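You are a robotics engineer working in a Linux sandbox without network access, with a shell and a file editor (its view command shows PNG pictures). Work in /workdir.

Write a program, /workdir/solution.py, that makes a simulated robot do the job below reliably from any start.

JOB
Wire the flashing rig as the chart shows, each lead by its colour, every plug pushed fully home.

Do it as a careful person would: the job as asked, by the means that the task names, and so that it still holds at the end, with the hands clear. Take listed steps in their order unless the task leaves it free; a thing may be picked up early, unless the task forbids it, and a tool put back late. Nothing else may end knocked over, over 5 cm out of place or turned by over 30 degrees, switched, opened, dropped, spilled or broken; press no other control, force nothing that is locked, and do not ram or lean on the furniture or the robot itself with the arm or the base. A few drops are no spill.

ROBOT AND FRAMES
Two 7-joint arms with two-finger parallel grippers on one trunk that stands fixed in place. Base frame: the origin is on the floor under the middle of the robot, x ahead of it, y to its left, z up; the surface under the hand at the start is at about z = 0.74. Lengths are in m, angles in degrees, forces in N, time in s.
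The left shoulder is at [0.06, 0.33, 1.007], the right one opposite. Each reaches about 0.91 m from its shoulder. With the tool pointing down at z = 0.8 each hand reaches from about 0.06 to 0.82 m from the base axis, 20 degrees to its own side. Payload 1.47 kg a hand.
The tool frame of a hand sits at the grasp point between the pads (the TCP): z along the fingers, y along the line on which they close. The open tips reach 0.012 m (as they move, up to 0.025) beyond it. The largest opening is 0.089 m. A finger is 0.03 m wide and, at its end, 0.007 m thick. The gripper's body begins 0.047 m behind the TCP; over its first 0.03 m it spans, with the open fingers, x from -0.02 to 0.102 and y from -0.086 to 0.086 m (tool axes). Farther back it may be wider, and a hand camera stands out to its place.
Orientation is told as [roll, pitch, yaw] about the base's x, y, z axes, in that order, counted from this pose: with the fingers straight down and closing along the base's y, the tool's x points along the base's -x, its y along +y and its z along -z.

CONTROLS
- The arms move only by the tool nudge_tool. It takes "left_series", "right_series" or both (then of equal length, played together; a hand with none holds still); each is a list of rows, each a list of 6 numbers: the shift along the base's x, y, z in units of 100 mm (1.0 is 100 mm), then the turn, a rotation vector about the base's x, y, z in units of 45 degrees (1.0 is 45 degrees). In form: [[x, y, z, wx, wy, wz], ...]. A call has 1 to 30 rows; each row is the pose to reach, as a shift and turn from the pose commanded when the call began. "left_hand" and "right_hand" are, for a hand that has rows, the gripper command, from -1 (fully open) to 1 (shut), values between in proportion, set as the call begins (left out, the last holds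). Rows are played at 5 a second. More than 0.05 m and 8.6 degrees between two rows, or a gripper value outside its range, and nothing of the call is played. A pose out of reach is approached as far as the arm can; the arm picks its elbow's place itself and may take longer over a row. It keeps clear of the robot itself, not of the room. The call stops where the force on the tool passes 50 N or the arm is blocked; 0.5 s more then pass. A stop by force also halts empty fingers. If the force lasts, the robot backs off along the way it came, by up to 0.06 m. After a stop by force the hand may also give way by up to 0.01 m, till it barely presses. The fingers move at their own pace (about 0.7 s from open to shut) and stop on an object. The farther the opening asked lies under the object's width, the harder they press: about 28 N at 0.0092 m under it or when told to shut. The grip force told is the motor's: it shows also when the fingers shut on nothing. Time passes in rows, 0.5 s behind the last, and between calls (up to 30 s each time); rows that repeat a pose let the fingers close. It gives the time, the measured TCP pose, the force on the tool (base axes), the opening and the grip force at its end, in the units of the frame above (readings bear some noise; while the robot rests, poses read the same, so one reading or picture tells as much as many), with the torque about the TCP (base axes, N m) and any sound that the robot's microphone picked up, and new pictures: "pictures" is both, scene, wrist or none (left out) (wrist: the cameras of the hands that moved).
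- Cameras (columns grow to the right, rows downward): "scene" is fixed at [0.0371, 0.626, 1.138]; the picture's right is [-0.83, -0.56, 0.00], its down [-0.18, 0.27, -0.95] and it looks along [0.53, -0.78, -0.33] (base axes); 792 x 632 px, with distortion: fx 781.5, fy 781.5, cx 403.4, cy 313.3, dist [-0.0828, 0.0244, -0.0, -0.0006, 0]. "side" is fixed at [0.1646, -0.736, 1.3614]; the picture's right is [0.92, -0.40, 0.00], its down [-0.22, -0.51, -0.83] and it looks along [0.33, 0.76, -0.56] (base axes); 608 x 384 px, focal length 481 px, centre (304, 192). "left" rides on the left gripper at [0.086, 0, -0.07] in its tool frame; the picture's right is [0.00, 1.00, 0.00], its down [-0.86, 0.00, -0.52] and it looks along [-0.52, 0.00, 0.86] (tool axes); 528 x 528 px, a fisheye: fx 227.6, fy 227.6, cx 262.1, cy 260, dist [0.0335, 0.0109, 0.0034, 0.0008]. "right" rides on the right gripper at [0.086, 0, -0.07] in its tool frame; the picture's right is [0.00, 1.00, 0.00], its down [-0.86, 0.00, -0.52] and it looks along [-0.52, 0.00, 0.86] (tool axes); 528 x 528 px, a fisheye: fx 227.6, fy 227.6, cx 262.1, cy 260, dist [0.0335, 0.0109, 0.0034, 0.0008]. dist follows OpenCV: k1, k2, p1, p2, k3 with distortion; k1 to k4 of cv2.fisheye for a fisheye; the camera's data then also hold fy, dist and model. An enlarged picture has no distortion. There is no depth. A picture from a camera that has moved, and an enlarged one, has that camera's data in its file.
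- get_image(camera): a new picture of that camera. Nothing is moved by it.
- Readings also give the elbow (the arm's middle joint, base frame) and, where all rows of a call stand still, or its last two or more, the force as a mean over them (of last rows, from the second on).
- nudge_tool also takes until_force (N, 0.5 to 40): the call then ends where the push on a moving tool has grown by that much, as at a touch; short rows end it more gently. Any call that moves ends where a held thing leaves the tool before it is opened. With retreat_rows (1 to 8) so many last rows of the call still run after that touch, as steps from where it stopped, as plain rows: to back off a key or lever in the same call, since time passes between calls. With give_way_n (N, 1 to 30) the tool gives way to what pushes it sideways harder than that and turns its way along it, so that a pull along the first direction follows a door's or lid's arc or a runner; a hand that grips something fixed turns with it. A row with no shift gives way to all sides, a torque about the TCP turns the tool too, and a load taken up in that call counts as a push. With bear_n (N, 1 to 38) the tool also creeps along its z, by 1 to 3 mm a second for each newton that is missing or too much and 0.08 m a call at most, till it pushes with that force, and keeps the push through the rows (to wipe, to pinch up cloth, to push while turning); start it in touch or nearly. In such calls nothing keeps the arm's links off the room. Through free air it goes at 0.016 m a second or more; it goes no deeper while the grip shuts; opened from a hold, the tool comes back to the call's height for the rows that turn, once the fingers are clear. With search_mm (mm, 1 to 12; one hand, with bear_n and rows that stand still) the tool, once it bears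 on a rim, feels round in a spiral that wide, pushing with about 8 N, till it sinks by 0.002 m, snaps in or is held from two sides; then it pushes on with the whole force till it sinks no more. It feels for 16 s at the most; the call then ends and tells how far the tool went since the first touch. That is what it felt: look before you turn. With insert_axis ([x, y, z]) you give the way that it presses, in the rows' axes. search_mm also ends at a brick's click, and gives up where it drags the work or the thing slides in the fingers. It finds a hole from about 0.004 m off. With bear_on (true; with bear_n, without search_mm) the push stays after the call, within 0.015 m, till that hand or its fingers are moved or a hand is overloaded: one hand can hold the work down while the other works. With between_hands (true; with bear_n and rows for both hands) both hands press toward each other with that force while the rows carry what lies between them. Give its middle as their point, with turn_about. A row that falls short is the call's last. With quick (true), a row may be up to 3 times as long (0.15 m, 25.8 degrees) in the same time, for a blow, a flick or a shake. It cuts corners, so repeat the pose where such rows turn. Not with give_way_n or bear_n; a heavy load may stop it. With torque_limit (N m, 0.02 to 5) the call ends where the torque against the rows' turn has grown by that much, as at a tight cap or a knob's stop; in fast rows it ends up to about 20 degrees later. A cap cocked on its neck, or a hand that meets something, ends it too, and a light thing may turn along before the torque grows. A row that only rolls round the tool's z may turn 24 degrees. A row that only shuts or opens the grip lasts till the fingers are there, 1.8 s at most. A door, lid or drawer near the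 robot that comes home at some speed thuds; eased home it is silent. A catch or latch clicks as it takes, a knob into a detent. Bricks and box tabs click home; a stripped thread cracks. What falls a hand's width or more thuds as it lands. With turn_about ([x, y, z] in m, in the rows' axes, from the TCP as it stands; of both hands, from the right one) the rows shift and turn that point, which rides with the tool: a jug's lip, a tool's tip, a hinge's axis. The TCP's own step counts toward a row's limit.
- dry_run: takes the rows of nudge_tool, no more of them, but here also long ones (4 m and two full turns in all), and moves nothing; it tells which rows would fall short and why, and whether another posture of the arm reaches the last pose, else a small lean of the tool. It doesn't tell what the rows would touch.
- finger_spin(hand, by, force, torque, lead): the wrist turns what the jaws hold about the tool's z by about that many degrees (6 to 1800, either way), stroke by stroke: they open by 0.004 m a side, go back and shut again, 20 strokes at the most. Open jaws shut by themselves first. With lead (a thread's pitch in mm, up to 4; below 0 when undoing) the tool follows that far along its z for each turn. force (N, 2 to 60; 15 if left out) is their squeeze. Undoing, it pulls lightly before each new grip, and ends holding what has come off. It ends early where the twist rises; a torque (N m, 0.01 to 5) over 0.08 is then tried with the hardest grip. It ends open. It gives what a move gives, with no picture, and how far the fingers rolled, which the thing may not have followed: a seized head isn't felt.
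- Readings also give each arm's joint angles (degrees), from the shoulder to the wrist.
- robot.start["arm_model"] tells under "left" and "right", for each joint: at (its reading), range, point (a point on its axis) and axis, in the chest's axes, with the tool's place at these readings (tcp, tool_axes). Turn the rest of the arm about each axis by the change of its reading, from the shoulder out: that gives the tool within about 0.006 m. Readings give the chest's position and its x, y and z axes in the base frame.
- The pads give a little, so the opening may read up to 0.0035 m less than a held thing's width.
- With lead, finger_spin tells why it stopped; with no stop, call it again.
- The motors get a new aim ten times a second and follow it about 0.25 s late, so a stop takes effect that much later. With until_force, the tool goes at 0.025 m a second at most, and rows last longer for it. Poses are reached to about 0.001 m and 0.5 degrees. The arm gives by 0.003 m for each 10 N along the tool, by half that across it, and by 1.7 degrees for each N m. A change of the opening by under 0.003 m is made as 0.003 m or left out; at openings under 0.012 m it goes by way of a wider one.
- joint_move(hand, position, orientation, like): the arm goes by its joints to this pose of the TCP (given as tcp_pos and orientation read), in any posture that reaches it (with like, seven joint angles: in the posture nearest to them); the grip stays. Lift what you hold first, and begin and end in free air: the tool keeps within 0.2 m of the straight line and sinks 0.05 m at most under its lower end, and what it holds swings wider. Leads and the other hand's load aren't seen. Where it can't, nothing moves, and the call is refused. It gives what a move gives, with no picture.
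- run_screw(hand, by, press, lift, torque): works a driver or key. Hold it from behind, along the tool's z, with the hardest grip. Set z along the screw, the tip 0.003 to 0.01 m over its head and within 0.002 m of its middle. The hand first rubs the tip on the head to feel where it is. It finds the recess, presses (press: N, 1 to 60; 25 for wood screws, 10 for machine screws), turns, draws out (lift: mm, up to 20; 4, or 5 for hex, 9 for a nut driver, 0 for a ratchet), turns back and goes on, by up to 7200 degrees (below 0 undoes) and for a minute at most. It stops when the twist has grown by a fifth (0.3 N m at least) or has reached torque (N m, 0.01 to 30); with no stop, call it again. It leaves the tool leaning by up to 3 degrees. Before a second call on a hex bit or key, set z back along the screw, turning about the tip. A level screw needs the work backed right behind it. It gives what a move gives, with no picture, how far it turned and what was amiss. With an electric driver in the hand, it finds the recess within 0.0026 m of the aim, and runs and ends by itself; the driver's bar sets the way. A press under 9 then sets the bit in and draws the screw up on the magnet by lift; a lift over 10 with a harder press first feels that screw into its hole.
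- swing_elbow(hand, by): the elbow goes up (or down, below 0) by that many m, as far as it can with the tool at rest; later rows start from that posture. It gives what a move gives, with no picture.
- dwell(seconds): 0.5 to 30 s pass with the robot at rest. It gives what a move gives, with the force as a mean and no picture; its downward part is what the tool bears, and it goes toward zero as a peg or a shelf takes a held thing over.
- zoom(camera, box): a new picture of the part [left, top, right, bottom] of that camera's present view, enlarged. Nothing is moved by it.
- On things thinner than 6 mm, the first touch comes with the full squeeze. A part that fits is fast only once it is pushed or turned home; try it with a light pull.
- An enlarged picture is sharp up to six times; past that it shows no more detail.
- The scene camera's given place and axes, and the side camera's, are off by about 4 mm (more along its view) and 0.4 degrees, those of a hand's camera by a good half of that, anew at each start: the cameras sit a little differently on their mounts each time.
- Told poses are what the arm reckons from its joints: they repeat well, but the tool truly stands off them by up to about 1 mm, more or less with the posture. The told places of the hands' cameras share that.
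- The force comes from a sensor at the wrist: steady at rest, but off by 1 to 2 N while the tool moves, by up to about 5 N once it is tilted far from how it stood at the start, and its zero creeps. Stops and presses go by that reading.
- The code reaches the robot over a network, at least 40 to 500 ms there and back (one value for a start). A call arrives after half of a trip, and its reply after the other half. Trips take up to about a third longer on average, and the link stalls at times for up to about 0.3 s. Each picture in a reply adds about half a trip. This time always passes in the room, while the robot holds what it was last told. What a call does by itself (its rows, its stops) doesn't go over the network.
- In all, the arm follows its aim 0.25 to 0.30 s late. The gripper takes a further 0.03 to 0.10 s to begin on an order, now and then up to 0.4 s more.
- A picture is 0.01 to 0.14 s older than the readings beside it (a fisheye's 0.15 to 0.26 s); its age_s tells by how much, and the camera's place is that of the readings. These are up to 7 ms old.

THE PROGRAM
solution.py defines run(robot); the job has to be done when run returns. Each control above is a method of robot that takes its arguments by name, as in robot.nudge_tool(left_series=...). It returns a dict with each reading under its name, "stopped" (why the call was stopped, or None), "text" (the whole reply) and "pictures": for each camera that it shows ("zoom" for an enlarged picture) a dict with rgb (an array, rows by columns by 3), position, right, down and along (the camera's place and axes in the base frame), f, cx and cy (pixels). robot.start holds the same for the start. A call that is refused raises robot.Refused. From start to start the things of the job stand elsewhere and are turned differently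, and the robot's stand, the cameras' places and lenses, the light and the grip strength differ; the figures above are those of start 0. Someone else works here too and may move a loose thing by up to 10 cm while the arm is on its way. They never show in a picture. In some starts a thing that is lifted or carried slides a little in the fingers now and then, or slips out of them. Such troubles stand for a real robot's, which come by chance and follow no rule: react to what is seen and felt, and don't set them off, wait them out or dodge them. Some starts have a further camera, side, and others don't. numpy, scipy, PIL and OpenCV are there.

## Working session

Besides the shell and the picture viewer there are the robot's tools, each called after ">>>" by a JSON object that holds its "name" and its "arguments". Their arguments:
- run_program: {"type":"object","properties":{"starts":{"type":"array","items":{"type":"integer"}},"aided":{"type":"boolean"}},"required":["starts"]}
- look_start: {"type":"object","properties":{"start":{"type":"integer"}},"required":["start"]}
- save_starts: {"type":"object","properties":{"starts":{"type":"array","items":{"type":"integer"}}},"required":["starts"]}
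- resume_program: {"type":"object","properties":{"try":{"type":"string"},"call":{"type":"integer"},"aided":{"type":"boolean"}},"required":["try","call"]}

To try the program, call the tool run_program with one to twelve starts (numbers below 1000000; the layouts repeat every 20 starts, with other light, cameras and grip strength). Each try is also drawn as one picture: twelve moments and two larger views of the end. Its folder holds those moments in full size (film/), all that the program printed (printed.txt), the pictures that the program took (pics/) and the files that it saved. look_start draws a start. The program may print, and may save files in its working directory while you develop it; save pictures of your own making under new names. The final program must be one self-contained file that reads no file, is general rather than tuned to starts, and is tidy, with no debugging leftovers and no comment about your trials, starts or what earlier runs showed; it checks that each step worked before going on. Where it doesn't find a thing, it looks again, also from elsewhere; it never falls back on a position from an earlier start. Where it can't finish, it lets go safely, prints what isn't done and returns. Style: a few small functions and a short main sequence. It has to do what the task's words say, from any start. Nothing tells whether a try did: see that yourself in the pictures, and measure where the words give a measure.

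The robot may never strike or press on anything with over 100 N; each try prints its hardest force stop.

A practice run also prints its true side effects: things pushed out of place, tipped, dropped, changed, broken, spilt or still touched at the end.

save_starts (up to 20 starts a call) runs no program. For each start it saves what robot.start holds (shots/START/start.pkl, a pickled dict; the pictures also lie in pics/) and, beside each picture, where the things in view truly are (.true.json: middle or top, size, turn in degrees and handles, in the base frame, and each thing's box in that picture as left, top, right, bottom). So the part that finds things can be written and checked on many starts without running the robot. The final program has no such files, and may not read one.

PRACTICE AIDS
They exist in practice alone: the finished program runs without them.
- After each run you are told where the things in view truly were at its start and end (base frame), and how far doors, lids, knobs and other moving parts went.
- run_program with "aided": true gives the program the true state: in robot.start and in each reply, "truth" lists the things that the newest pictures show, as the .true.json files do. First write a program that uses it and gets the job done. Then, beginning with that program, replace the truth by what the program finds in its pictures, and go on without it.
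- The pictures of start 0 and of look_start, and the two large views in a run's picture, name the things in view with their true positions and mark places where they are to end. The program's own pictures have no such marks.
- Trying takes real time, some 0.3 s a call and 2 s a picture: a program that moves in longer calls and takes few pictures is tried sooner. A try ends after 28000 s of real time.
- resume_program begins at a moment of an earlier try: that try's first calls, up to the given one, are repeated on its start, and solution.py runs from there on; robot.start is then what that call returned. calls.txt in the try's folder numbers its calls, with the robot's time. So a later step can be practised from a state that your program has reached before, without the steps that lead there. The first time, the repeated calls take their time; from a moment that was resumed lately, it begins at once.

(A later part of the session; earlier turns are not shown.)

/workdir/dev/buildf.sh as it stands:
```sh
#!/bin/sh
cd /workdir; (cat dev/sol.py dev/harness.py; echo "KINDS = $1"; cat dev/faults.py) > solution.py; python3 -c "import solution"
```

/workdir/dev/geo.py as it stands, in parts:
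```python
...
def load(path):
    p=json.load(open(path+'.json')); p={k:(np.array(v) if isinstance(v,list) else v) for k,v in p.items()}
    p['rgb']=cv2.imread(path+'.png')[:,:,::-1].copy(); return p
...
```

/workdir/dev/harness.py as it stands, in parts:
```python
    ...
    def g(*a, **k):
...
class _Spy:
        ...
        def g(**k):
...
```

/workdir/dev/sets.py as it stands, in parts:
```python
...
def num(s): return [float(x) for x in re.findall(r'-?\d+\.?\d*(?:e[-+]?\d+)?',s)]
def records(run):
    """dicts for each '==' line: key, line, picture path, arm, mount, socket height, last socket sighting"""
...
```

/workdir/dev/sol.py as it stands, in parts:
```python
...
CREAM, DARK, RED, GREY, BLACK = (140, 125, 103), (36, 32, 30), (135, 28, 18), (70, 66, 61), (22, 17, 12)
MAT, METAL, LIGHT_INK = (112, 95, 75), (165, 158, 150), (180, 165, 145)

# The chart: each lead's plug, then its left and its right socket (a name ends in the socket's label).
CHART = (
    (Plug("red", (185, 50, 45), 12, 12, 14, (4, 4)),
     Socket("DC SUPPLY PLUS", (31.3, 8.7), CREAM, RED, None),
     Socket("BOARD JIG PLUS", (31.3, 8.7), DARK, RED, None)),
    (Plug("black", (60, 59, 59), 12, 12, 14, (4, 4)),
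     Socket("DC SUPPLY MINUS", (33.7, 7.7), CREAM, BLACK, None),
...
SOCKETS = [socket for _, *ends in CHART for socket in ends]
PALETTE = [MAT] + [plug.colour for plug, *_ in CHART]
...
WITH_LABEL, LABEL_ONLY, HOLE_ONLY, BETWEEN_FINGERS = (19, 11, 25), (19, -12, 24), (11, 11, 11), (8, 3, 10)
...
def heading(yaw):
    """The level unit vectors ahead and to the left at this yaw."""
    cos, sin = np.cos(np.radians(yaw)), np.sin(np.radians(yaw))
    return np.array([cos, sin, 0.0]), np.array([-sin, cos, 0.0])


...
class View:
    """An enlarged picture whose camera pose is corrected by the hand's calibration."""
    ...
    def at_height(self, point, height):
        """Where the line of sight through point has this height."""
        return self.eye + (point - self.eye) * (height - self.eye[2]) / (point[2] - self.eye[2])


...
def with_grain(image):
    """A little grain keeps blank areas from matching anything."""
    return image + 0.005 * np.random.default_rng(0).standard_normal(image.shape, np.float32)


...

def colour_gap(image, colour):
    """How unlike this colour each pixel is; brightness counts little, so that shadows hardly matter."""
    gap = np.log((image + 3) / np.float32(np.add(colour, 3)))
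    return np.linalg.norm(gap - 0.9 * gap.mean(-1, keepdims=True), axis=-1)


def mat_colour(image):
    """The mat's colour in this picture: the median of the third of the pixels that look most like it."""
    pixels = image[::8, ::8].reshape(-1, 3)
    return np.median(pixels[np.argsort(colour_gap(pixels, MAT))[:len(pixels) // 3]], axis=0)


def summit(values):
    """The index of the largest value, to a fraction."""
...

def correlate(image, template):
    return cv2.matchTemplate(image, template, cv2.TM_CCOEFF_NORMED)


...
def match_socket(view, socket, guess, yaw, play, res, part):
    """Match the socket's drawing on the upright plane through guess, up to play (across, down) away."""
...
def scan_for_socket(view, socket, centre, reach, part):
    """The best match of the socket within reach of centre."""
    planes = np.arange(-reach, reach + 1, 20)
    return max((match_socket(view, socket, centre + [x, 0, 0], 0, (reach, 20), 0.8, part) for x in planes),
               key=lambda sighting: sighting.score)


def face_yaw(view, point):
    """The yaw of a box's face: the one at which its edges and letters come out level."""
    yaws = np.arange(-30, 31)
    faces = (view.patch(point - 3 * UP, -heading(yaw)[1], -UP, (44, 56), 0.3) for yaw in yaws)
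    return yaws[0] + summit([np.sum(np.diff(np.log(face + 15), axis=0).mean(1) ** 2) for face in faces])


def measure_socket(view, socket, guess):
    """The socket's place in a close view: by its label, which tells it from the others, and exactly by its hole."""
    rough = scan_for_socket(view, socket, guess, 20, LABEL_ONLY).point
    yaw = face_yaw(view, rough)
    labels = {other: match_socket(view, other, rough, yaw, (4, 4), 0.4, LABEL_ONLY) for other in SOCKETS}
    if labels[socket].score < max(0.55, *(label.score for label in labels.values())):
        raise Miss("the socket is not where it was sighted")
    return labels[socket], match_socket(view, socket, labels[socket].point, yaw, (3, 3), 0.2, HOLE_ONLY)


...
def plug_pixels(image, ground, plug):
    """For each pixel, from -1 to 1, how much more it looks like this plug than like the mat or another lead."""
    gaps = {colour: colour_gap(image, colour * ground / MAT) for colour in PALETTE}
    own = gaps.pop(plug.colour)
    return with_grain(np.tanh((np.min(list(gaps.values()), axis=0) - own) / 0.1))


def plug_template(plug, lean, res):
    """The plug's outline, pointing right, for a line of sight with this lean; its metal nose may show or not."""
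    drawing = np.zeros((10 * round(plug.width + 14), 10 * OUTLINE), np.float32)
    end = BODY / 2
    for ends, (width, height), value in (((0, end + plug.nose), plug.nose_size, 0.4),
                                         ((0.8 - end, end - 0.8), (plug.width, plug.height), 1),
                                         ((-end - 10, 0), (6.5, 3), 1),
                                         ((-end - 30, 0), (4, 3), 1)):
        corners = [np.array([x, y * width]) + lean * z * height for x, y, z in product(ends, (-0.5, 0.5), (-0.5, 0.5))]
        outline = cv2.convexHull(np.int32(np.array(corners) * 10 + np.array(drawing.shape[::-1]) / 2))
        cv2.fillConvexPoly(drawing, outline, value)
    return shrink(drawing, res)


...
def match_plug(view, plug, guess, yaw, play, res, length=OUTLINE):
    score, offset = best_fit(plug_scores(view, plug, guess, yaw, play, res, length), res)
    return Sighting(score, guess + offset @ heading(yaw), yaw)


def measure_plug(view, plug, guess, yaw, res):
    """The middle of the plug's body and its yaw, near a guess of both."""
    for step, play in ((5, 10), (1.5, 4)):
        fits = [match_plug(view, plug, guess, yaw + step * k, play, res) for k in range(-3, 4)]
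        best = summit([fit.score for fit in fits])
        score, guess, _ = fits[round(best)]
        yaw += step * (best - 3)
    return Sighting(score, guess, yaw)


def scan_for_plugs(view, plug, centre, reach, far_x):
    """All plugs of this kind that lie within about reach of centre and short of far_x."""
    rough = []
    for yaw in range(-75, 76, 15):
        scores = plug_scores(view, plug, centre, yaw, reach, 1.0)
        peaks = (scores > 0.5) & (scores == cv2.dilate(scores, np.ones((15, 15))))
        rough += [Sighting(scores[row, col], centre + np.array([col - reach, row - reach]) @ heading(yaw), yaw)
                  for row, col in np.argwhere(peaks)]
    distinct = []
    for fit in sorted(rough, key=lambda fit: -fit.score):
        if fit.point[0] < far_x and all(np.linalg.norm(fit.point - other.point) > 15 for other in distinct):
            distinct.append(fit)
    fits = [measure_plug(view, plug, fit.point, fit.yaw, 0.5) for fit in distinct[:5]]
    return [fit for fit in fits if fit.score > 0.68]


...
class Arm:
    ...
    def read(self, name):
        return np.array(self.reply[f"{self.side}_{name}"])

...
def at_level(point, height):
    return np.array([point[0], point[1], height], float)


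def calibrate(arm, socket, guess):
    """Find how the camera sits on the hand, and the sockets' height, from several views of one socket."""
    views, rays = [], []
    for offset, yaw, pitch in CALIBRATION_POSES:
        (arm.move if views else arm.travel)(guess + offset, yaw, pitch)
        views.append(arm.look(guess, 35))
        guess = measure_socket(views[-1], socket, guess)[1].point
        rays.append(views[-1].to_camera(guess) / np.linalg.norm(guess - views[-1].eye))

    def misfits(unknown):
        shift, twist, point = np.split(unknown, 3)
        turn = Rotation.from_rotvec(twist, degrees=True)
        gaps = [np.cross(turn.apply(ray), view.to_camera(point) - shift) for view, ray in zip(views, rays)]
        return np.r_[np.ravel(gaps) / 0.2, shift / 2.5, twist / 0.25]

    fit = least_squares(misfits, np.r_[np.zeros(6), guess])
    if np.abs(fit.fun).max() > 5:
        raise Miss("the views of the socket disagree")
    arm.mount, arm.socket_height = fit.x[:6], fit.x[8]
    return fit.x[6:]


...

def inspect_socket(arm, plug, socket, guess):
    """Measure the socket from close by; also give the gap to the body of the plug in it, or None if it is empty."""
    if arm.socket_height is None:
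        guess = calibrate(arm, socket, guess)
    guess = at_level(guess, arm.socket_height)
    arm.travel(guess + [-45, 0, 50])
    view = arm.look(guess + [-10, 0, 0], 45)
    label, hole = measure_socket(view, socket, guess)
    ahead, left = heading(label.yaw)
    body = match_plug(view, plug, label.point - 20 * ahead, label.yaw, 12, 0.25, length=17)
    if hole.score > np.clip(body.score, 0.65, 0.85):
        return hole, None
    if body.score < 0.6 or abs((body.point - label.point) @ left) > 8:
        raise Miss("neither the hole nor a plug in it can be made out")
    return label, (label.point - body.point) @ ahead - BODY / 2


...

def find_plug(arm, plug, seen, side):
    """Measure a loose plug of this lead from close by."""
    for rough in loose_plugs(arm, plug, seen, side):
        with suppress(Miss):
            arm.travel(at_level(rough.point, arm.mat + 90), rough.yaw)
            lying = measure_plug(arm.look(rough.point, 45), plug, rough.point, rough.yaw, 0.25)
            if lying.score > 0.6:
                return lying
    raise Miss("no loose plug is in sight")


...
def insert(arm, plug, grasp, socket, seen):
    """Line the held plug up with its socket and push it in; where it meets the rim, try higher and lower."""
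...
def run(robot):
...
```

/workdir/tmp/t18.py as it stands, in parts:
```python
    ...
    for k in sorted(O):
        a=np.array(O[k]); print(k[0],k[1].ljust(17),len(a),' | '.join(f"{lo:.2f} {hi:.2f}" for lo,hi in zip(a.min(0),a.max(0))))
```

```bash
cd /workdir; python3 - <<'E'
s=open('dev/sol.py').read()
old=s[s.index('def colour_gap'):s.index('def mat_colour')]
new='''def colour_gap(image, colour):
    """How unlike this colour each pixel is; being brighter counts little and, for shadows, being darker even less."""
    gap = np.log((image + 3) / np.float32(np.add(colour, 3)))
    brighter = gap.mean(-1, keepdims=True)
    return np.linalg.norm(gap - np.minimum(0.7 * brighter, 0.9 * brighter), axis=-1)


'''
s=s.replace(old,new)
old=s[s.index('    gaps = {colour: colour_gap'):s.index('def plug_template')]
new='''    def nearest(colours):
        return np.min([colour_gap(image, np.minimum(colour * ground / MAT, 255)) for colour in colours], axis=0)

    others = [colour for colour in PALETTE if colour != plug.colour]
    return with_grain(np.tanh((nearest(others) - nearest([plug.colour, np.add(plug.colour, GLARE)])) / 0.1))


'''
s=s.replace(old,new)
s=s.replace('''MAT, METAL, LIGHT_INK = (112, 95, 75), (165, 158, 150), (180, 165, 145)
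''','''MAT, METAL, LIGHT_INK = (112, 95, 75), (165, 158, 150), (180, 165, 145)
GLARE = 30  # how much white a bright light adds to a plug's colour
''')
old=s[s.index('def measure_socket'):s.index('    labels = {other')]
new='''def measure_socket(view, socket, guess, rises=(0,)):
    """The socket's place in a close view: by its label, which tells it from the others, and exactly by its hole.

    While its height is unsure, the label is tried at each of these rises over the guess.
    """
    rough = scan_for_socket(view, socket, guess, 20, LABEL_ONLY).point
    yaw = face_yaw(view, rough)
    rough = best(match_socket(view, socket, view.at_height(rough, rough[2] + rise), yaw, (4, 4), 0.4, LABEL_ONLY)
                 for rise in rises).point
'''
s=s.replace(old,new)
s=s.replace('''    return max((match_socket(view, socket, centre + [x, 0, 0], 0, (reach, 20), 0.8, part) for x in planes),
               key=lambda sighting: sighting.score)
''','''    return best(match_socket(view, socket, centre + [x, 0, 0], 0, (reach, 20), 0.8, part) for x in planes)
''')
s=s.replace('''def correlate(image, template):''','''def best(sightings):
    return max(sightings, key=lambda sighting: sighting.score)


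def correlate(image, template):''')
s=s.replace('''        best = summit([fit.score for fit in fits])
        score, guess, _ = fits[round(best)]
        yaw += step * (best - 3)''','''        peak = summit([fit.score for fit in fits])
        score, guess, _ = fits[round(peak)]
        yaw += step * (peak - 3)''')
s=s.replace("guess = measure_socket(views[-1], socket, guess)[1].point","guess = measure_socket(views[-1], socket, guess, rises=range(-8, 9, 4))[1].point")
open('dev/sol.py','w').write(s)
E
diff dev/sol_v4.py dev/sol.py; grep -n "calibrate\|mount" runs/022_start52/log.txt | head; grep -n "measure_socket" runs/022_start52/log.txt | head -20
```

```text
19a20
> GLARE = 30  # how much white a bright light adds to a plug's colour
127c128
<     """How unlike this colour each pixel is; brightness counts little, so that shadows hardly matter."""
---
>     """How unlike this colour each pixel is; being brighter counts little and, for shadows, being darker even less."""
129c130,131
<     return np.linalg.norm(gap - 0.9 * gap.mean(-1, keepdims=True), axis=-1)
---
>     brighter = gap.mean(-1, keepdims=True)
>     return np.linalg.norm(gap - np.minimum(0.7 * brighter, 0.9 * brighter), axis=-1)
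153a156,159
> def best(sightings):
>     return max(sightings, key=lambda sighting: sighting.score)
> 
> 
207,208c213
<     return max((match_socket(view, socket, centre + [x, 0, 0], 0, (reach, 20), 0.8, part) for x in planes),
<                key=lambda sighting: sighting.score)
---
>     return best(match_socket(view, socket, centre + [x, 0, 0], 0, (reach, 20), 0.8, part) for x in planes)
218,219c223,227
< def measure_socket(view, socket, guess):
<     """The socket's place in a close view: by its label, which tells it from the others, and exactly by its hole."""
---
> def measure_socket(view, socket, guess, rises=(0,)):
>     """The socket's place in a close view: by its label, which tells it from the others, and exactly by its hole.
> 
>     While its height is unsure, the label is tried at each of these rises over the guess.
>     """
221a230,231
>     rough = best(match_socket(view, socket, view.at_height(rough, rough[2] + rise), yaw, (4, 4), 0.4, LABEL_ONLY)
>                  for rise in rises).point
232,234c242,246
<     gaps = {colour: colour_gap(image, colour * ground / MAT) for colour in PALETTE}
<     own = gaps.pop(plug.colour)
<     return with_grain(np.tanh((np.min(list(gaps.values()), axis=0) - own) / 0.1))
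---
>     def nearest(colours):
>         return np.min([colour_gap(image, np.minimum(colour * ground / MAT, 255)) for colour in colours], axis=0)
> 
>     others = [colour for colour in PALETTE if colour != plug.colour]
>     return with_grain(np.tanh((nearest(others) - nearest([plug.colour, np.add(plug.colour, GLARE)])) / 0.1))
270,272c282,284
<         best = summit([fit.score for fit in fits])
<         score, guess, _ = fits[round(best)]
<         yaw += step * (best - 3)
---
>         peak = summit([fit.score for fit in fits])
>         score, guess, _ = fits[round(peak)]
>         yaw += step * (peak - 3)
421c433
<         guess = measure_socket(views[-1], socket, guess)[1].point
---
>         guess = measure_socket(views[-1], socket, guess, rises=range(-8, 9, 4))[1].point
42:== calibrate DC SUPPLY PLUS [442.77 229.05 772.01]
43:== mount left [-2.38 -2.23  5.15  0.18 -0.24 -0.  ]
375:== calibrate SERVICE BOX JIG [442.64 -65.93 770.34]
376:== mount right [ 1.21 -1.38  0.59  0.14  0.02 -0.2 ]
23:== measure_socket DC SUPPLY PLUS [S(0.80,[447.8 232.3 772. ],0.1), S(0.81,[447.  232.3 772. ],0.1)]
26:== measure_socket DC SUPPLY PLUS [S(0.71,[454.2 232.4 772. ],0.0), S(0.76,[452.4 232.3 772. ],0.0)]
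29:== measure_socket DC SUPPLY PLUS [S(0.79,[448.9 232.4 772. ],0.0), S(0.80,[448.1 232.4 772. ],0.0)]
32:== measure_socket DC SUPPLY PLUS [S(0.71,[449.5 232.4 772. ],0.0), S(0.76,[448.  232.4 772. ],0.0)]
35:== measure_socket DC SUPPLY PLUS [S(0.74,[448.  233.6 772. ],0.1), S(0.78,[446.9 233.3 772. ],0.1)]
38:== measure_socket DC SUPPLY PLUS [S(0.72,[451.  229.8 772. ],0.1), S(0.77,[449.8 230.  772. ],0.1)]
41:== measure_socket DC SUPPLY PLUS [S(0.67,[450.5 232.1 772. ],0.1), S(0.73,[448.9 232.1 772. ],0.1)]
48:== measure_socket DC SUPPLY PLUS [S(0.94,[442.8 229.2 772. ],0.2), S(0.91,[442.6 229.1 772. ],0.2)]
99:== measure_socket DC SUPPLY PLUS [S(0.93,[443.5 229.3 772. ],0.2), S(0.52,[443.7 229.3 772. ],0.2)]
110:== measure_socket BOARD JIG PLUS [S(0.94,[442.9  73.8 772. ],0.2), S(0.90,[442.6  73.7 772. ],0.2)]
161:== measure_socket BOARD JIG PLUS [S(0.94,[443.7  74.  772. ],0.3), S(0.55,[443.7  73.9 772. ],0.3)]
172:== measure_socket DC SUPPLY MINUS [S(0.88,[443.8 189.6 772. ],0.1), S(0.94,[443.5 188.9 772. ],0.1)]
223:== measure_socket DC SUPPLY MINUS [S(0.87,[443.8 189.4 772. ],0.2), S(0.61,[443.8 188.7 772. ],0.2)]
234:== measure_socket BOARD JIG MINUS [S(0.89,[443.8 116.7 772. ],0.0), S(0.88,[443.6 116.1 772. ],0.0)]
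286:== measure_socket BOARD JIG MINUS [S(0.89,[444.3 117.  772. ],-0.1), S(0.48,[444.4 116.3 772. ],-0.1)]
297:== measure_socket BOARD JIG DATA [S(0.89,[444.2  10.8 772. ],-0.1), S(0.91,[443.8  11.1 772. ],-0.1)]
344:== measure_socket BOARD JIG DATA [S(0.89,[444.3  10.5 772. ],0.1), S(0.22,[444.8  10.7 772. ],0.1)]
356:== measure_socket SERVICE BOX JIG [S(0.88,[444.2 -66.5 772. ],-0.3), S(0.94,[443.9 -67.2 772. ],-0.3)]
359:== measure_socket SERVICE BOX JIG [S(0.88,[444.2 -66.9 772. ],-0.3), S(0.95,[444.  -67.6 772. ],-0.3)]
362:== measure_socket SERVICE BOX JIG [S(0.88,[444.1 -66.8 772. ],-0.2), S(0.95,[443.8 -67.5 772. ],-0.2)]
```

```bash
cd /workdir; cat > tmp/t20.py <<'E'
import sys,glob; sys.path.insert(0,'dev')
from sets import *; import sol; from sol import *
from multiprocessing import Pool
cv2.setNumThreads(1)
S={s.name:s for s in SOCKETS}
class FakeArm:
    def __init__(s,paths): s.paths=list(paths); s.g=[]
    def move(s,t,*a): s.g.append(t)
    travel=move
    def look(s,p,r): return View(load(s.paths.pop(0)),np.zeros(6))
def job(run):
    R=records(run); out=[]
    for i,r in enumerate(R):
        if r['key']=='calibrate' and r['line'][0]=='=':
            ms=R[i-7:i]; assert all(m['key']=='measure_socket' for m in ms)
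            socket=S[r['conn'][1]]; g=np.array(num(ms[0]['line'])[1:4])+[2,2,0]
            sc=[]; orig=sol.measure_socket
            def spy(*a,**k):
                x=orig(*a,**k); sc.append((x[0].score,x[1].score,x[1].point[2])); return x
            sol.measure_socket=spy; arm=FakeArm(m['path'] for m in ms)
            p=sol.calibrate(arm,socket,g); sol.measure_socket=orig
            sc=np.array(sc); oldp=np.array(num(r['line'])[-3:]); oldm=np.array(num(R[i+1]['line']))
            out.append(f"{run[5:]} lab {min(num(m['line'])[0] for m in ms):.2f}->{sc[:,0].min():.2f} hole {min(num(m['line'])[5] for m in ms):.2f}->{sc[:,1].min():.2f} z {sc[:,2].round().astype(int)} H {p[2]:.2f} dP {(p-oldp).round(2)} dM {(arm.mount-oldm)[:3].round(2)} mz {oldm[2]}")
    return out
if __name__=='__main__':
    np.set_printoptions(suppress=True)
    with Pool(2) as p:
        for o in p.map(job,sorted(glob.glob('runs/017_*')+glob.glob('runs/02[12]_*'))):
            for l in o: print(l)
E
time python3 tmp/t20.py
```

```text
017_start23 lab 0.94->0.93 hole 0.89->0.89 z [772 772 772 772 772 772 772] H 771.10 dP [0.   0.   0.01] dM [ 0.    0.01 -0.01] mz -0.31
017_start23 lab 0.87->0.88 hole 0.94->0.90 z [776 776 776 776 776 776 776] H 770.33 dP [0.   0.   0.03] dM [ 0.    0.01 -0.02] mz 2.34
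017_start25 lab 0.92->0.91 hole 0.89->0.89 z [776 776 772 772 772 776 772] H 772.03 dP [-0.03  0.06 -0.03] dM [ 0.06 -0.08  0.02] mz 1.17
017_start25 lab 0.86->0.88 hole 0.92->0.94 z [776 776 776 776 776 776 776] H 770.85 dP [-0.    0.    0.01] dM [-0.    0.    0.02] mz 2.68
017_start26 lab 0.83->0.93 hole 0.86->0.89 z [768 768 768 768 768 768 768] H 771.12 dP [0.05 0.02 0.1 ] dM [ 0.    0.04 -0.02] mz -4.39
017_start26 lab 0.88->0.88 hole 0.94->0.95 z [772 772 772 772 772 772 772] H 769.90 dP [-0. -0. -0.] dM [-0.   -0.01  0.  ] mz -1.76
017_start27 lab 0.94->0.93 hole 0.89->0.89 z [772 772 772 772 772 772 772] H 772.61 dP [-0.01  0.   -0.  ] dM [ 0.01 -0.01 -0.  ] mz -1.79
017_start27 lab 0.86->0.88 hole 0.93->0.90 z [768 768 768 768 768 768 768] H 771.43 dP [ 0.    0.   -0.02] dM [-0.    0.01  0.  ] mz -1.34
017_start28 lab 0.92->0.91 hole 0.89->0.88 z [772 772 768 772 772 772 768] H 771.86 dP [ 0.01 -0.   -0.08] dM [-0.   -0.08  0.11] mz -2.59
017_start28 lab 0.88->0.88 hole 0.89->0.91 z [772 772 768 768 768 768 768] H 772.01 dP [-0.   -0.   -0.02] dM [0.   0.   0.01] mz -4.16
017_start30 lab 0.86->0.93 hole 0.86->0.89 z [776 776 776 776 776 776 776] H 771.55 dP [-0.04 -0.01 -0.05] dM [-0.   -0.02  0.04] mz 2.97
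017_start30 lab 0.88->0.87 hole 0.96->0.87 z [776 776 772 772 772 772 772] H 772.24 dP [-0.    0.    0.02] dM [-0.01  0.01  0.  ] mz -0.85
021_start36 lab 0.91->0.91 hole 0.89->0.89 z [772 768 772 768 768 768 768] H 771.64 dP [0.02 0.02 0.24] dM [ 0.01  0.1  -0.04] mz -1.34
021_start36 lab 0.87->0.87 hole 0.95->0.90 z [776 776 776 776 776 776 772] H 772.11 dP [-0.   -0.    0.02] dM [-0.    0.01 -0.  ] mz 0.11
021_start37 lab 0.89->0.93 hole 0.88->0.90 z [776 776 776 776 776 776 776] H 772.28 dP [-0.05 -0.02 -0.06] dM [-0.01 -0.03  0.01] mz 2.06
021_start37 lab 0.88->0.87 hole 0.95->0.89 z [776 776 772 772 772 772 772] H 771.22 dP [ 0.    0.01 -0.01] dM [ 0.01 -0.    0.  ] mz -0.83
021_start39 lab 0.86->0.92 hole 0.88->0.88 z [776 776 772 776 776 776 776] H 773.06 dP [-0.04 -0.01 -0.15] dM [ 0.01 -0.08  0.07] mz -0.38
021_start39 lab 0.78->0.89 hole 0.76->0.92 z [768 768 768 768 768 768 768] H 771.87 dP [-0.01  0.   -0.07] dM [ 0.01 -0.03  0.03] mz -3.27
021_start40 lab 0.94->0.94 hole 0.89->0.88 z [772 772 772 772 772 772 772] H 772.63 dP [ 0. -0. -0.] dM [0.   0.01 0.  ] mz -0.99
021_start40 lab 0.94->0.94 hole 0.87->0.86 z [776 772 772 772 772 772 772] H 770.82 dP [-0.  0. -0.] dM [ 0.   -0.    0.01] mz 2.53
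021_start41 lab 0.94->0.94 hole 0.89->0.89 z [772 772 772 772 772 772 772] H 771.41 dP [-0. -0. -0.] dM [0. 0. 0.] mz 0.05
021_start41 lab 0.89->0.90 hole 0.94->0.94 z [772 772 772 772 772 772 772] H 771.31 dP [-0. -0. -0.] dM [-0.  0.  0.] mz -1.22
021_start42 lab 0.94->0.94 hole 0.90->0.90 z [772 772 772 772 772 772 772] H 771.17 dP [-0.01  0.   -0.01] dM [-0.01 -0.01  0.01] mz -0.65
021_start42 lab 0.94->0.94 hole 0.86->0.86 z [776 772 772 772 772 772 772] H 771.18 dP [ 0.    0.   -0.01] dM [-0.   -0.01  0.  ] mz 1.47
021_start43 lab 0.93->0.93 hole 0.89->0.89 z [772 772 772 772 772 772 772] H 769.28 dP [0. 0. 0.] dM [ 0.  0. -0.] mz 0.09
021_start43 lab 0.87->0.88 hole 0.93->0.93 z [776 776 776 776 776 776 776] H 770.86 dP [ 0.01 -0.    0.01] dM [-0.01 -0.01  0.01] mz 1.3
021_start44 lab 0.85->0.94 hole 0.86->0.89 z [776 776 776 776 776 776 776] H 772.50 dP [-0.04  0.   -0.03] dM [-0.   -0.02  0.01] mz 2.53
021_start44 lab 0.95->0.94 hole 0.87->0.87 z [772 772 772 772 772 772 772] H 773.19 dP [-0.01  0.01 -0.01] dM [ 0.01 -0.    0.  ] mz -0.48
022_start45 lab 0.77->0.91 hole 0.83->0.88 z [764 768 764 768 768 768 764] H 771.87 dP [ 0.07  0.   -0.02] dM [-0.01 -0.02  0.01] mz -8.1
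022_start45 lab 0.87->0.87 hole 0.94->0.90 z [772 772 768 772 772 768 772] H 770.74 dP [-0.    0.02  0.02] dM [ 0.01  0.01 -0.01] mz -1.19
022_start46 lab 0.93->0.92 hole 0.89->0.88 z [768 772 772 772 772 772 772] H 772.88 dP [ 0.02  0.01 -0.03] dM [-0.    0.01 -0.05] mz -0.62
022_start46 lab 0.88->0.87 hole 0.95->0.87 z [776 776 772 772 772 772 772] H 772.31 dP [-0.  0. -0.] dM [-0.    0.01  0.  ] mz -2.0
022_start47 lab 0.93->0.92 hole 0.89->0.89 z [772 772 772 772 772 772 772] H 771.90 dP [-0.01  0.   -0.01] dM [-0.01 -0.    0.  ] mz 1.2
022_start47 lab 0.88->0.87 hole 0.95->0.86 z [776 776 772 772 772 772 772] H 771.05 dP [-0.01  0.   -0.  ] dM [0.   0.01 0.  ] mz -0.09
022_start48 lab 0.94->0.94 hole 0.89->0.89 z [772 772 772 772 772 772 772] H 771.80 dP [0.01 0.01 0.  ] dM [ 0.01  0.   -0.  ] mz 0.22
022_start48 lab 0.89->0.88 hole 0.95->0.90 z [776 772 772 772 772 772 772] H 770.83 dP [ 0.01 -0.   -0.  ] dM [-0.  0. -0.] mz -0.54
022_start49 lab 0.80->0.93 hole 0.85->0.89 z [768 768 768 768 768 768 768] H 771.65 dP [0.05 0.01 0.07] dM [ 0.02  0.03 -0.01] mz -5.1
022_start49 lab 0.92->0.91 hole 0.97->0.95 z [776 772 772 772 772 772 772] H 770.95 dP [-0.  0.  0.] dM [ 0. -0.  0.] mz -0.55
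022_start50 lab 0.93->0.92 hole 0.89->0.89 z [776 772 772 772 772 772 772] H 772.13 dP [-0.02  0.02  0.04] dM [ 0.01 -0.01  0.05] mz 1.07
022_start50 lab 0.87->0.87 hole 0.94->0.90 z [776 776 776 776 776 776 776] H 770.46 dP [ 0.  0. -0.] dM [-0.   -0.01  0.  ] mz 1.52
022_start51 lab 0.92->0.91 hole 0.89->0.89 z [776 776 776 772 772 776 772] H 772.18 dP [-0.02  0.06  0.08] dM [ 0.06 -0.02 -0.07] mz 1.65
022_start51 lab 0.88->0.88 hole 0.95->0.87 z [776 776 772 772 772 772 772] H 770.94 dP [-0.    0.    0.01] dM [ 0.01 -0.   -0.  ] mz 0.37
022_start52 lab 0.67->0.93 hole 0.73->0.90 z [780 780 780 780 780 780 780] H 772.13 dP [-0.01 -0.01  0.12] dM [-0.01  0.01  0.  ] mz 5.15
022_start52 lab 0.88->0.88 hole 0.94->0.91 z [776 776 776 776 776 776 776] H 770.35 dP [0.   0.01 0.01] dM [-0.    0.    0.01] mz 0.59
022_start53 lab 0.94->0.93 hole 0.90->0.90 z [772 772 772 772 772 772 772] H 771.75 dP [-0. -0.  0.] dM [0. 0. 0.] mz 1.2
022_start53 lab 0.62->0.91 hole 0.68->0.96 z [780 780 780 780 780 780 780] H 770.91 dP [-0.01 -0.1  -0.05] dM [ 0.51 -0.06  0.04] mz 7.94
022_start54 lab 0.94->0.94 hole 0.88->0.88 z [772 772 772 772 772 772 772] H 771.39 dP [0.   0.   0.01] dM [ 0.    0.01 -0.01] mz 0.99
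022_start54 lab 0.94->0.94 hole 0.87->0.86 z [772 772 772 772 772 772 772] H 773.01 dP [-0. -0.  0.] dM [-0.    0.01 -0.01] mz -3.43
022_start55 lab 0.93->0.93 hole 0.89->0.89 z [772 772 772 772 772 772 772] H 771.60 dP [-0.01  0.   -0.01] dM [-0.   -0.01  0.  ] mz -1.66
022_start55 lab 0.89->0.89 hole 0.94->0.94 z [772 772 772 772 772 772 772] H 770.67 dP [ 0. -0.  0.] dM [ 0.  0. -0.] mz -0.32
022_start58 lab 0.94->0.94 hole 0.89->0.89 z [772 772 772 772 772 772 772] H 772.07 dP [ 0.  0. -0.] dM [-0.  0. -0.] mz -0.32
022_start58 lab 0.88->0.87 hole 0.95->0.85 z [776 776 776 776 776 776 772] H 771.23 dP [ 0.01 -0.01  0.03] dM [-0.    0.01 -0.01] mz 0.11
real	0m23.544s
user	0m42.853s
sys	0m0.367s
```

```bash
cd /workdir; cat > tmp/t21.py <<'E'
import sys,glob,types; sys.path.insert(0,'dev')
from sets import *
from multiprocessing import Pool
from collections import defaultdict
sol=types.ModuleType('s'); exec(open(sys.argv[1]).read().replace('fit.score > 0.68','fit.score > 0.5'),sol.__dict__); globals().update({k:v for k,v in sol.__dict__.items() if not k.startswith('__')})
cv2.setNumThreads(1)
P={p.name:p for p,*_ in CHART}; S={s.name:s for s in SOCKETS}
def job(r):
    plug=P[r['conn'][0]]; socket=S[r['conn'][1]]; view=View(load(r['path']),r['mount']); v=num(r['line'].split(None,3)[3]) if r['key']=='scan_for_plugs' else num(r['line'])
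    if r['key']=='scan_for_plugs':
        centre=at_level(r['place']-[20,0,0],r['H']-26+plug.height/2)
        fits=scan_for_plugs(view,plug,centre,125,r['seen'][0][0]-15)
        old=[np.array(v[i+1:i+4]) for i in range(0,len(v),5)]
        good=[f.score for f in fits if any(np.linalg.norm(f.point-o)<5 for o in old)]; bad=[f for f in fits if not any(np.linalg.norm(f.point-o)<5 for o in old)]
        return ('scan',plug.name),[min(good+[1]),len(old)-len(good),max([f.score for f in bad]+[0])],r,[tuple(b) for b in bad]
    if r['key']=='find_plug':
        pt=np.array(v[1:4]); f=measure_plug(view,plug,pt+[1,1,0],v[4]+2,0.25)
        return ('close',plug.name),[f.score,*(np.array(heading(v[4]))@(f.point-pt)),f.yaw-v[4]],r,None
    if r['key']=='inspect_socket':
        pt=np.array(v[1:4]); label,hole=measure_socket(view,socket,pt+[3,-3,0]); ahead,left=heading(label.yaw)
        body=match_plug(view,plug,label.point-20*ahead,label.yaw,12,0.25,length=17)
        if 'None' in r['line']: return ('empty',socket.name),[label.score,hole.score,body.score,*(hole.point-pt)[:2],label.yaw-v[4]],r,None
        return ('full',socket.name),[label.score,hole.score,body.score,(label.point-body.point)@ahead-14,(label.point-body.point)@ahead-14-v[-1],(label.point-body.point)@left],r,None
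if __name__=='__main__':
    R=[r for run in sys.argv[2:] for r in records(run) if r['key'] in('scan_for_plugs','find_plug','inspect_socket') and r['line'][0]=='=']
    O=defaultdict(list)
    with Pool(2) as p:
        for k,a,r,bad in p.map(job,R):
            O[k].append(a)
            if bad and max(b[0] for b in bad)>0.62: print(r['path'],k,[(round(float(f[0]),2),f[1].round().tolist(),round(f[2])) for f in bad])
    for k in sorted(O):
        a=np.array(O[k]); print(k[0],k[1].ljust(17),len(a),' | '.join(f"{lo:.2f} {hi:.2f}" for lo,hi in zip(a.min(0),a.max(0))))
E
time python3 tmp/t21.py dev/sol.py runs/021_* runs/022_*
```

```text
runs/021_start39/pics/404_zoom ('scan', 'white') [(0.64, [244.0, -178.0, 751.0], 78), (0.58, [402.0, -180.0, 751.0], -8), (0.57, [336.0, -222.0, 751.0], -2)]
runs/021_start39/pics/446_zoom ('scan', 'white') [(0.6, [244.0, -183.0, 751.0], -90), (0.55, [337.0, -221.0, 751.0], 77), (0.62, [302.0, -158.0, 751.0], 5), (0.54, [244.0, -334.0, 751.0], 88)]
runs/021_start42/pics/373_zoom ('scan', 'white') [(0.59, [408.0, -105.0, 750.0], -18), (0.63, [404.0, -183.0, 750.0], -10), (0.53, [379.0, -263.0, 750.0], -4)]
runs/022_start50/pics/155_zoom ('scan', 'black') [(0.63, [371.0, 162.0, 752.0], -1)]
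runs/022_start50/pics/205_zoom ('scan', 'black') [(0.64, [400.0, 76.0, 752.0], -9), (0.51, [331.0, 304.0, 752.0], 74), (0.51, [283.0, 223.0, 752.0], 59)]
runs/022_start50/pics/252_zoom ('scan', 'yellow') [(0.88, [379.0, 54.0, 753.0], 1), (0.93, [379.0, -39.0, 753.0], 0), (0.52, [325.0, 54.0, 753.0], 1)]
runs/022_start50/pics/324_zoom ('scan', 'yellow') [(0.88, [378.0, -41.0, 751.0], -3)]
runs/022_start51/pics/373_zoom ('scan', 'white') [(0.62, [400.0, -161.0, 750.0], 0), (0.55, [461.0, -30.0, 750.0], -14), (0.58, [444.0, -67.0, 750.0], 7)]
runs/022_start51/pics/417_zoom ('scan', 'white') [(0.62, [468.0, -30.0, 750.0], -11), (0.58, [448.0, -77.0, 750.0], -3), (0.53, [433.0, -136.0, 750.0], 20), (0.54, [342.0, -217.0, 750.0], 87)]
runs/022_start52/pics/368_zoom ('scan', 'white') [(0.56, [367.0, -3.0, 749.0], -20), (0.62, [344.0, -118.0, 749.0], 8), (0.61, [294.0, -212.0, 749.0], -1)]
runs/022_start54/pics/186_zoom ('scan', 'black') [(0.6, [276.0, 210.0, 751.0], 4), (0.71, [380.0, -54.0, 751.0], -10)]
runs/022_start55/pics/317_zoom ('scan', 'yellow') [(0.91, [426.0, -152.0, 751.0], -3)]
runs/022_start58/pics/158_zoom ('scan', 'black') [(0.64, [380.0, 96.0, 752.0], -10), (0.57, [323.0, 366.0, 752.0], 14)]
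close black             41 0.90 0.97 | -0.07 0.06 | -0.01 0.12 | -0.12 0.21
close red               43 0.93 0.97 | -0.01 0.13 | -0.08 0.11 | -0.25 0.12
close white             40 0.91 0.95 | -0.38 0.03 | -0.03 0.11 | -0.17 0.26
close yellow            40 0.82 0.94 | -0.16 0.14 | -0.14 0.64 | -0.50 1.12
empty BOARD JIG DATA    20 0.89 0.90 | 0.91 0.97 | 0.04 0.30 | -0.08 0.08 | -0.05 0.05 | -0.09 0.06
empty BOARD JIG MINUS   21 0.88 0.88 | 0.86 0.96 | 0.08 0.45 | -0.07 0.09 | -0.04 0.06 | -0.07 0.06
empty BOARD JIG PLUS    21 0.93 0.95 | 0.90 0.92 | 0.04 0.47 | -0.06 0.09 | -0.05 0.05 | -0.04 0.04
empty COMPUTER TOOL     20 0.93 0.95 | 0.89 0.95 | 0.16 0.36 | -0.06 0.10 | -0.05 0.06 | -0.19 0.04
empty DC SUPPLY MINUS   20 0.85 0.87 | 0.91 0.95 | 0.27 0.76 | -0.05 0.06 | -0.05 0.05 | -0.05 0.04
empty DC SUPPLY PLUS    22 0.93 0.94 | 0.90 0.92 | 0.03 0.34 | -0.05 0.11 | -0.05 0.05 | -0.06 0.05
empty SERVICE BOX HOST  20 0.88 0.90 | 0.93 0.97 | 0.12 0.56 | -0.09 0.08 | -0.04 0.05 | -0.09 0.07
empty SERVICE BOX JIG   20 0.87 0.88 | 0.93 0.97 | 0.07 0.22 | -0.09 0.10 | -0.05 0.05 | -0.09 0.11
full BOARD JIG DATA    40 0.88 0.90 | 0.17 0.23 | 0.96 0.97 | -1.32 0.27 | 0.01 0.12 | -0.98 -0.13
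full BOARD JIG MINUS   40 0.87 0.88 | 0.36 0.58 | 0.90 0.95 | -6.00 -1.20 | -2.56 1.39 | 0.39 0.96
full BOARD JIG PLUS    40 0.93 0.95 | 0.43 0.60 | 0.96 0.97 | -1.30 0.18 | 0.09 0.24 | -0.58 0.12
full COMPUTER TOOL     40 0.93 0.95 | 0.06 0.23 | 0.95 0.97 | -1.32 0.41 | 0.03 0.70 | -0.15 0.47
full DC SUPPLY MINUS   40 0.85 0.87 | 0.59 0.64 | 0.88 0.95 | -6.00 -1.28 | -1.61 1.51 | 0.15 1.05
full DC SUPPLY PLUS    40 0.93 0.94 | 0.50 0.55 | 0.96 0.97 | -1.77 -0.32 | 0.04 0.26 | -0.26 0.41
full SERVICE BOX HOST  41 0.87 0.91 | 0.15 0.28 | 0.96 0.97 | -1.18 4.08 | -0.01 0.62 | -0.33 0.21
full SERVICE BOX JIG   40 0.87 0.88 | 0.07 0.14 | 0.96 0.97 | -0.84 -0.05 | 0.00 0.16 | 0.41 1.18
scan black             41 0.72 0.94 | 0.00 0.00 | 0.00 0.71
scan red               43 0.92 0.97 | 0.00 0.00 | 0.00 0.55
scan white             40 0.71 0.92 | 0.00 0.00 | 0.00 0.64
scan yellow            47 0.85 1.00 | 0.00 0.00 | 0.00 0.93
real	1m34.802s
user	3m7.232s
sys	0m0.297s
```

```bash
cd /workdir; time python3 tmp/t21.py dev/sol_v4.py runs/021_* runs/022_* | grep -v "^runs"; grep -h "== rear black" runs/02[12]_*/log.txt | awk '{print $NF}' | sort -n | tr '\n' ' '
```

```text
close black             41 0.93 0.97 | -0.07 0.06 | -0.01 0.11 | -0.13 0.19
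close red               43 0.86 0.97 | -0.06 0.09 | -0.07 0.12 | -0.14 0.07
close white             40 0.93 0.97 | -0.08 0.08 | -0.02 0.11 | -0.15 0.15
close yellow            40 0.62 0.95 | -0.11 0.11 | -0.11 0.20 | -0.49 0.33
empty BOARD JIG DATA    20 0.89 0.90 | 0.91 0.97 | 0.04 0.07 | -0.08 0.08 | -0.05 0.05 | -0.09 0.06
empty BOARD JIG MINUS   21 0.87 0.90 | 0.87 0.96 | 0.08 0.46 | -0.07 0.10 | -0.05 0.06 | -0.07 0.06
empty BOARD JIG PLUS    21 0.93 0.96 | 0.90 0.92 | 0.03 0.46 | -0.06 0.10 | -0.05 0.05 | -0.04 0.04
empty COMPUTER TOOL     20 0.94 0.95 | 0.89 0.95 | 0.18 0.36 | -0.06 0.10 | -0.05 0.06 | -0.19 0.04
empty DC SUPPLY MINUS   20 0.85 0.88 | 0.91 0.95 | 0.28 0.77 | -0.05 0.06 | -0.05 0.05 | -0.05 0.04
empty DC SUPPLY PLUS    22 0.93 0.95 | 0.91 0.92 | 0.03 0.34 | -0.05 0.11 | -0.05 0.05 | -0.06 0.05
empty SERVICE BOX HOST  20 0.88 0.91 | 0.93 0.97 | 0.12 0.57 | -0.09 0.08 | -0.04 0.05 | -0.09 0.07
empty SERVICE BOX JIG   20 0.87 0.88 | 0.92 0.96 | 0.04 0.10 | -0.10 0.10 | -0.05 0.05 | -0.09 0.11
full BOARD JIG DATA    40 0.88 0.90 | 0.17 0.23 | 0.96 0.97 | -1.36 0.18 | -0.03 0.06 | -1.00 -0.13
full BOARD JIG MINUS   40 0.87 0.90 | 0.36 0.59 | 0.90 0.95 | -6.00 -1.19 | -0.07 0.01 | 0.39 0.95
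full BOARD JIG PLUS    40 0.94 0.96 | 0.43 0.60 | 0.96 0.97 | -1.49 -0.01 | -0.06 0.01 | -0.57 0.12
full COMPUTER TOOL     40 0.94 0.96 | 0.06 0.23 | 0.93 0.97 | -1.62 0.32 | -0.09 0.17 | -0.18 0.47
full DC SUPPLY MINUS   40 0.86 0.89 | 0.59 0.64 | 0.88 0.95 | -6.00 -1.20 | -0.20 0.06 | 0.15 1.08
full DC SUPPLY PLUS    40 0.94 0.95 | 0.50 0.55 | 0.96 0.97 | -1.89 -0.55 | -0.05 0.03 | -0.26 0.44
full SERVICE BOX HOST  41 0.88 0.91 | 0.15 0.28 | 0.93 0.97 | -1.29 4.02 | -0.06 0.09 | -0.33 0.22
full SERVICE BOX JIG   40 0.87 0.89 | 0.07 0.14 | 0.96 0.97 | -0.89 -0.11 | -0.08 0.03 | 0.42 1.18
scan black             41 0.74 0.94 | 0.00 0.00 | 0.00 0.66
scan red               43 0.79 0.97 | 0.00 0.00 | 0.00 0.52
scan white             40 0.74 0.95 | 0.00 0.00 | 0.00 0.57
scan yellow            47 0.78 1.00 | 0.00 0.00 | 0.00 0.67
-6.07 -6.03 -6.01 -6.01 -6.01 -6.01 -6.01 -6.0 -6.0 -6.0 -6.0 -6.0 -5.99 -5.99 -5.57 -5.49 -5.31 -5.08 -5.01 -4.94 -4.92 -4.8 -4.79 -4.73 -4.69 -4.59 -4.58 -4.54 -4.52 -4.2 -4.07 -3.99 -3.99 -3.81 -3.73 -3.73 -3.41 -3.4 -3.38 -3.32 -3.31 -3.3 -3.28 -3.26 -3.21 -3.11 -3.1 -3.1 -3.08 -3.07 -3.0 -2.99 -2.98 -2.97 -2.95 -2.93 -2.86 -2.78 -2.77 -2.66 -2.65 -2.63 -2.63 -2.57 -2.41 -2.38 -2.28 -2.27 -2.26 -2.25 -2.22 -2.21 -2.2 -2.07 -2.01 -2.0 -1.97 -1.96 -1.92 -1.91 -1.9 -1.84 -1.83 -1.83 -1.78 -1.78 -1.76 -1.75 -1.69 -1.64 -1.59 -1.57 -1.56 -1.54 -1.54 -1.48 -1.45 -1.45 -1.43 -1.39 -1.35 -1.33 -1.31 -1.3 -1.27 -1.22 -1.19 -1.15 -1.14 0.24 0.28 1.03 3.15 3.17 3.28 3.86 4.17 4.24 4.99 10.17 17.99 
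real	1m28.840s
user	2m54.275s
sys	0m0.291s
```

```bash
cd /workdir; grep -h "== scan_for_plugs" runs/017_*/log.txt runs/02[12]_*/log.txt | grep -E "S\(0\.[678]" | head -60; grep -n "scan_for_plugs black" runs/022_start54/log.txt
```

```text
== scan_for_plugs white [S(0.94,[ 475.9 -138.8  749.3],-0.4), S(0.77,[ 475.3 -231.6  749.3],-2.0)]
== scan_for_plugs black [S(0.95,[481.3 129.1 752.1],-0.9), S(0.68,[480.2  37.1 752.1],169.5)]
== scan_for_plugs white [S(0.94,[ 484.  -151.1  749.8],-0.0), S(0.82,[ 485.  -244.3  749.8],-2.2)]
== scan_for_plugs white [S(0.95,[ 478.5 -138.7  748.9],-0.4), S(0.87,[ 478.8 -231.3  748.9],-1.9)]
== scan_for_plugs white [S(0.93,[ 386.2 -149.9  750.5],-0.5), S(0.74,[ 386.4 -242.5  750.5],-3.0)]
== scan_for_plugs white [S(0.93,[ 535.3 -138.6  751. ],-0.4), S(0.77,[ 535.1 -230.9  751. ],-1.7)]
== scan_for_plugs white [S(0.92,[378.8 -89.4 751.2],-0.2), S(0.74,[ 379.2 -181.9  751.2],-2.3)]
== scan_for_plugs black [S(0.90,[378.6 140.1 751.4],-1.0), S(0.74,[379.6  45.6 751.4],-10.5)]
== scan_for_plugs black [S(0.89,[381.   49.2 751.4],-17.7)]
== scan_for_plugs yellow [S(0.89,[376.6   1.4 751.9],1.3), S(0.93,[377.4 -91.2 751.9],0.2)]
== scan_for_plugs white [S(0.94,[ 378.4 -138.7  751.1],-0.4), S(0.79,[ 378.2 -231.1  751.1],-1.6)]
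== scan_for_plugs black [S(0.91,[484.8 183.1 752.3],-2.4), S(0.74,[483.5  89.4 752.3],-10.5)]
== scan_for_plugs black [S(0.89,[485.7  92.5 752.3],-19.2)]
== scan_for_plugs yellow [S(0.88,[482.1  44.2 752.8],0.0), S(0.92,[480.4 -48.3 752.8],-0.9)]
== scan_for_plugs white [S(0.96,[480.3 -96.9 750.2],-1.0), S(0.83,[ 478.9 -188.9  750.2],-1.3)]
== scan_for_plugs black [S(0.91,[378.   75.3 753.2],-0.4), S(0.74,[379.6 -19.6 753.2],-10.5)]
== scan_for_plugs black [S(0.89,[381.3 -14.9 753.2],-16.8)]
== scan_for_plugs white [S(0.95,[ 383.3 -202.8  750.9],0.0), S(0.78,[ 384.5 -295.1  750.9],-1.6)]
== scan_for_plugs black [S(0.91,[479.1  41.6 752.6],-0.3), S(0.75,[479.8 -52.8 752.6],-10.5)]
== scan_for_plugs yellow [S(0.87,[477.7 -97.9 751.3],0.1), S(0.91,[ 477.5 -190.2  751.3],-0.2)]
== scan_for_plugs white [S(0.95,[ 479.4 -238.7  749.8],-0.3), S(0.83,[ 479.  -331.2  749.8],-1.4)]
== scan_for_plugs black [S(0.93,[379.1  90.6 751.4],-1.2), S(0.76,[379.1  -3.3 751.4],-10.5)]
== scan_for_plugs yellow [S(0.88,[379.  -49.3 751.8],1.0), S(0.92,[ 378.9 -142.2  751.8],-0.5)]
== scan_for_plugs white [S(0.95,[ 379.7 -190.5  750.3],-0.4), S(0.83,[ 379.5 -283.   750.3],-1.4)]
== scan_for_plugs black [S(0.92,[424.3  36.4 751.2],-2.4), S(0.77,[424.1 -56.6 751.2],-10.5)]
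== scan_for_plugs yellow [S(0.89,[ 424.2 -102.2  751.7],0.8), S(0.93,[ 424.3 -195.3  751.7],-0.1)]
== scan_for_plugs white [S(0.95,[ 425.1 -243.2  750.2],-0.3), S(0.87,[ 424.8 -335.9  750.2],-0.8)]
== scan_for_plugs black [S(0.93,[478.4 139.8 749.3],-1.7), S(0.77,[477.6  45.7 749.3],-10.5)]
== scan_for_plugs yellow [S(0.89,[476.1  -0.5 749.8],-0.3), S(0.93,[475.1 -93.3 749.8],-0.7)]
== scan_for_plugs white [S(0.95,[ 474.9 -139.6  749.9],-0.8), S(0.81,[ 473.8 -231.9  749.9],-1.9)]
== scan_for_plugs black [S(0.93,[383.4  25.7 752.5],-2.7), S(0.80,[381.4 -72.3 752.5],-10.5)]
== scan_for_plugs white [S(0.94,[ 377.3 -253.8  752.2],-1.3), S(0.78,[ 375.5 -346.1  752.2],-2.1)]
== scan_for_plugs black [S(0.90,[482.6 127.9 751.9],0.1), S(0.74,[483.9  33.2 751.9],-10.5)]
== scan_for_plugs white [S(0.94,[ 485.5 -152.2  749.7],-0.2), S(0.78,[ 486.  -243.7  749.7],2.1)]
== scan_for_plugs black [S(0.90,[479.3 140.5 752.9],-1.6), S(0.76,[479.5  47.1 752.9],-10.5)]
== scan_for_plugs yellow [S(0.89,[477.9   1.  753.4],-0.4), S(0.93,[477.9 -90.8 753.4],-0.2)]
== scan_for_plugs white [S(0.95,[ 478.4 -138.4  751.3],-0.4), S(0.82,[ 478.2 -230.6  751.3],-1.7)]
== scan_for_plugs black [S(0.87,[387.4  40.  751.9],-17.3)]
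== scan_for_plugs white [S(0.94,[ 385.8 -149.5  750. ],-0.3), S(0.74,[ 386.1 -242.3  750. ],-1.9)]
== scan_for_plugs black [S(0.93,[532.  140.5 751.8],-1.0), S(0.76,[532.4  47.1 751.8],-10.5)]
== scan_for_plugs yellow [S(0.89,[531.8   0.6 752.3],1.0), S(0.93,[532.2 -91.8 752.3],-0.1)]
== scan_for_plugs white [S(0.96,[ 532.7 -140.6  749.8],-0.3), S(0.81,[ 532.6 -233.   749.8],-1.1)]
== scan_for_plugs black [S(0.94,[379.1 240.4 751.6],-1.1), S(0.76,[378.9 146.  751.6],-10.5)]
== scan_for_plugs yellow [S(0.89,[377.8 100.7 752.1],0.2), S(0.93,[378.1   8.1 752.1],-0.4)]
== scan_for_plugs white [S(0.96,[378.4 -39.7 749.9],-0.2), S(0.80,[ 378.4 -132.5  749.9],-1.2)]
== scan_for_plugs red [S(0.96,[378.  333.7 752.1],0.3), S(0.89,[377.9 241.5 752.1],-0.0)]
== scan_for_plugs black [S(0.89,[379.3 192.6 752.1],-2.2), S(0.75,[379.9  98.7 752.1],-10.5)]
== scan_for_plugs black [S(0.89,[381.9 102.2 752.1],-18.5)]
== scan_for_plugs yellow [S(0.88,[378.2 -38.4 752.6],0.2), S(0.93,[379.1  53.8 752.6],0.7)]
== scan_for_plugs yellow [S(0.78,[376.4 -40.3 751. ],-1.0)]
== scan_for_plugs white [S(0.95,[378.8 -89.6 749.5],-0.4), S(0.80,[ 378.7 -181.9  749.5],-1.5)]
== scan_for_plugs black [S(0.89,[480.6 191.8 752.1],-2.6), S(0.75,[480.1  97.9 752.1],-10.5)]
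== scan_for_plugs yellow [S(0.89,[477.7 -39.9 751.4],-2.1)]
== scan_for_plugs white [S(0.95,[479.8 -88.5 749.9],-0.6), S(0.77,[ 479.3 -181.2  749.9],-2.1)]
== scan_for_plugs black [S(0.94,[379.1 139.3 752. ],-1.3), S(0.77,[379.1  44.8 752. ],-10.5)]
== scan_for_plugs white [S(0.95,[ 378.8 -139.8  749.3],-0.3), S(0.82,[ 378.8 -232.4  749.3],-1.8)]
== scan_for_plugs black [S(0.89,[379.  239.8 751.7],-1.3), S(0.74,[379.6 145.8 751.7],-10.5)]
== scan_for_plugs yellow [S(0.89,[377.6 101.2 752.2],0.9), S(0.93,[377.8   8.8 752.2],0.1)]
== scan_for_plugs white [S(0.96,[378.8 -38.7 750. ],-0.5), S(0.81,[ 378.  -130.3  750. ],1.2)]
== scan_for_plugs black [S(0.88,[381.5 -50.5 751.4],-17.0)]
211:== scan_for_plugs black [S(0.90,[379.2  40.7 751.4],-1.5)]
272:== scan_for_plugs black [S(0.88,[381.5 -50.5 751.4],-17.0)]
```

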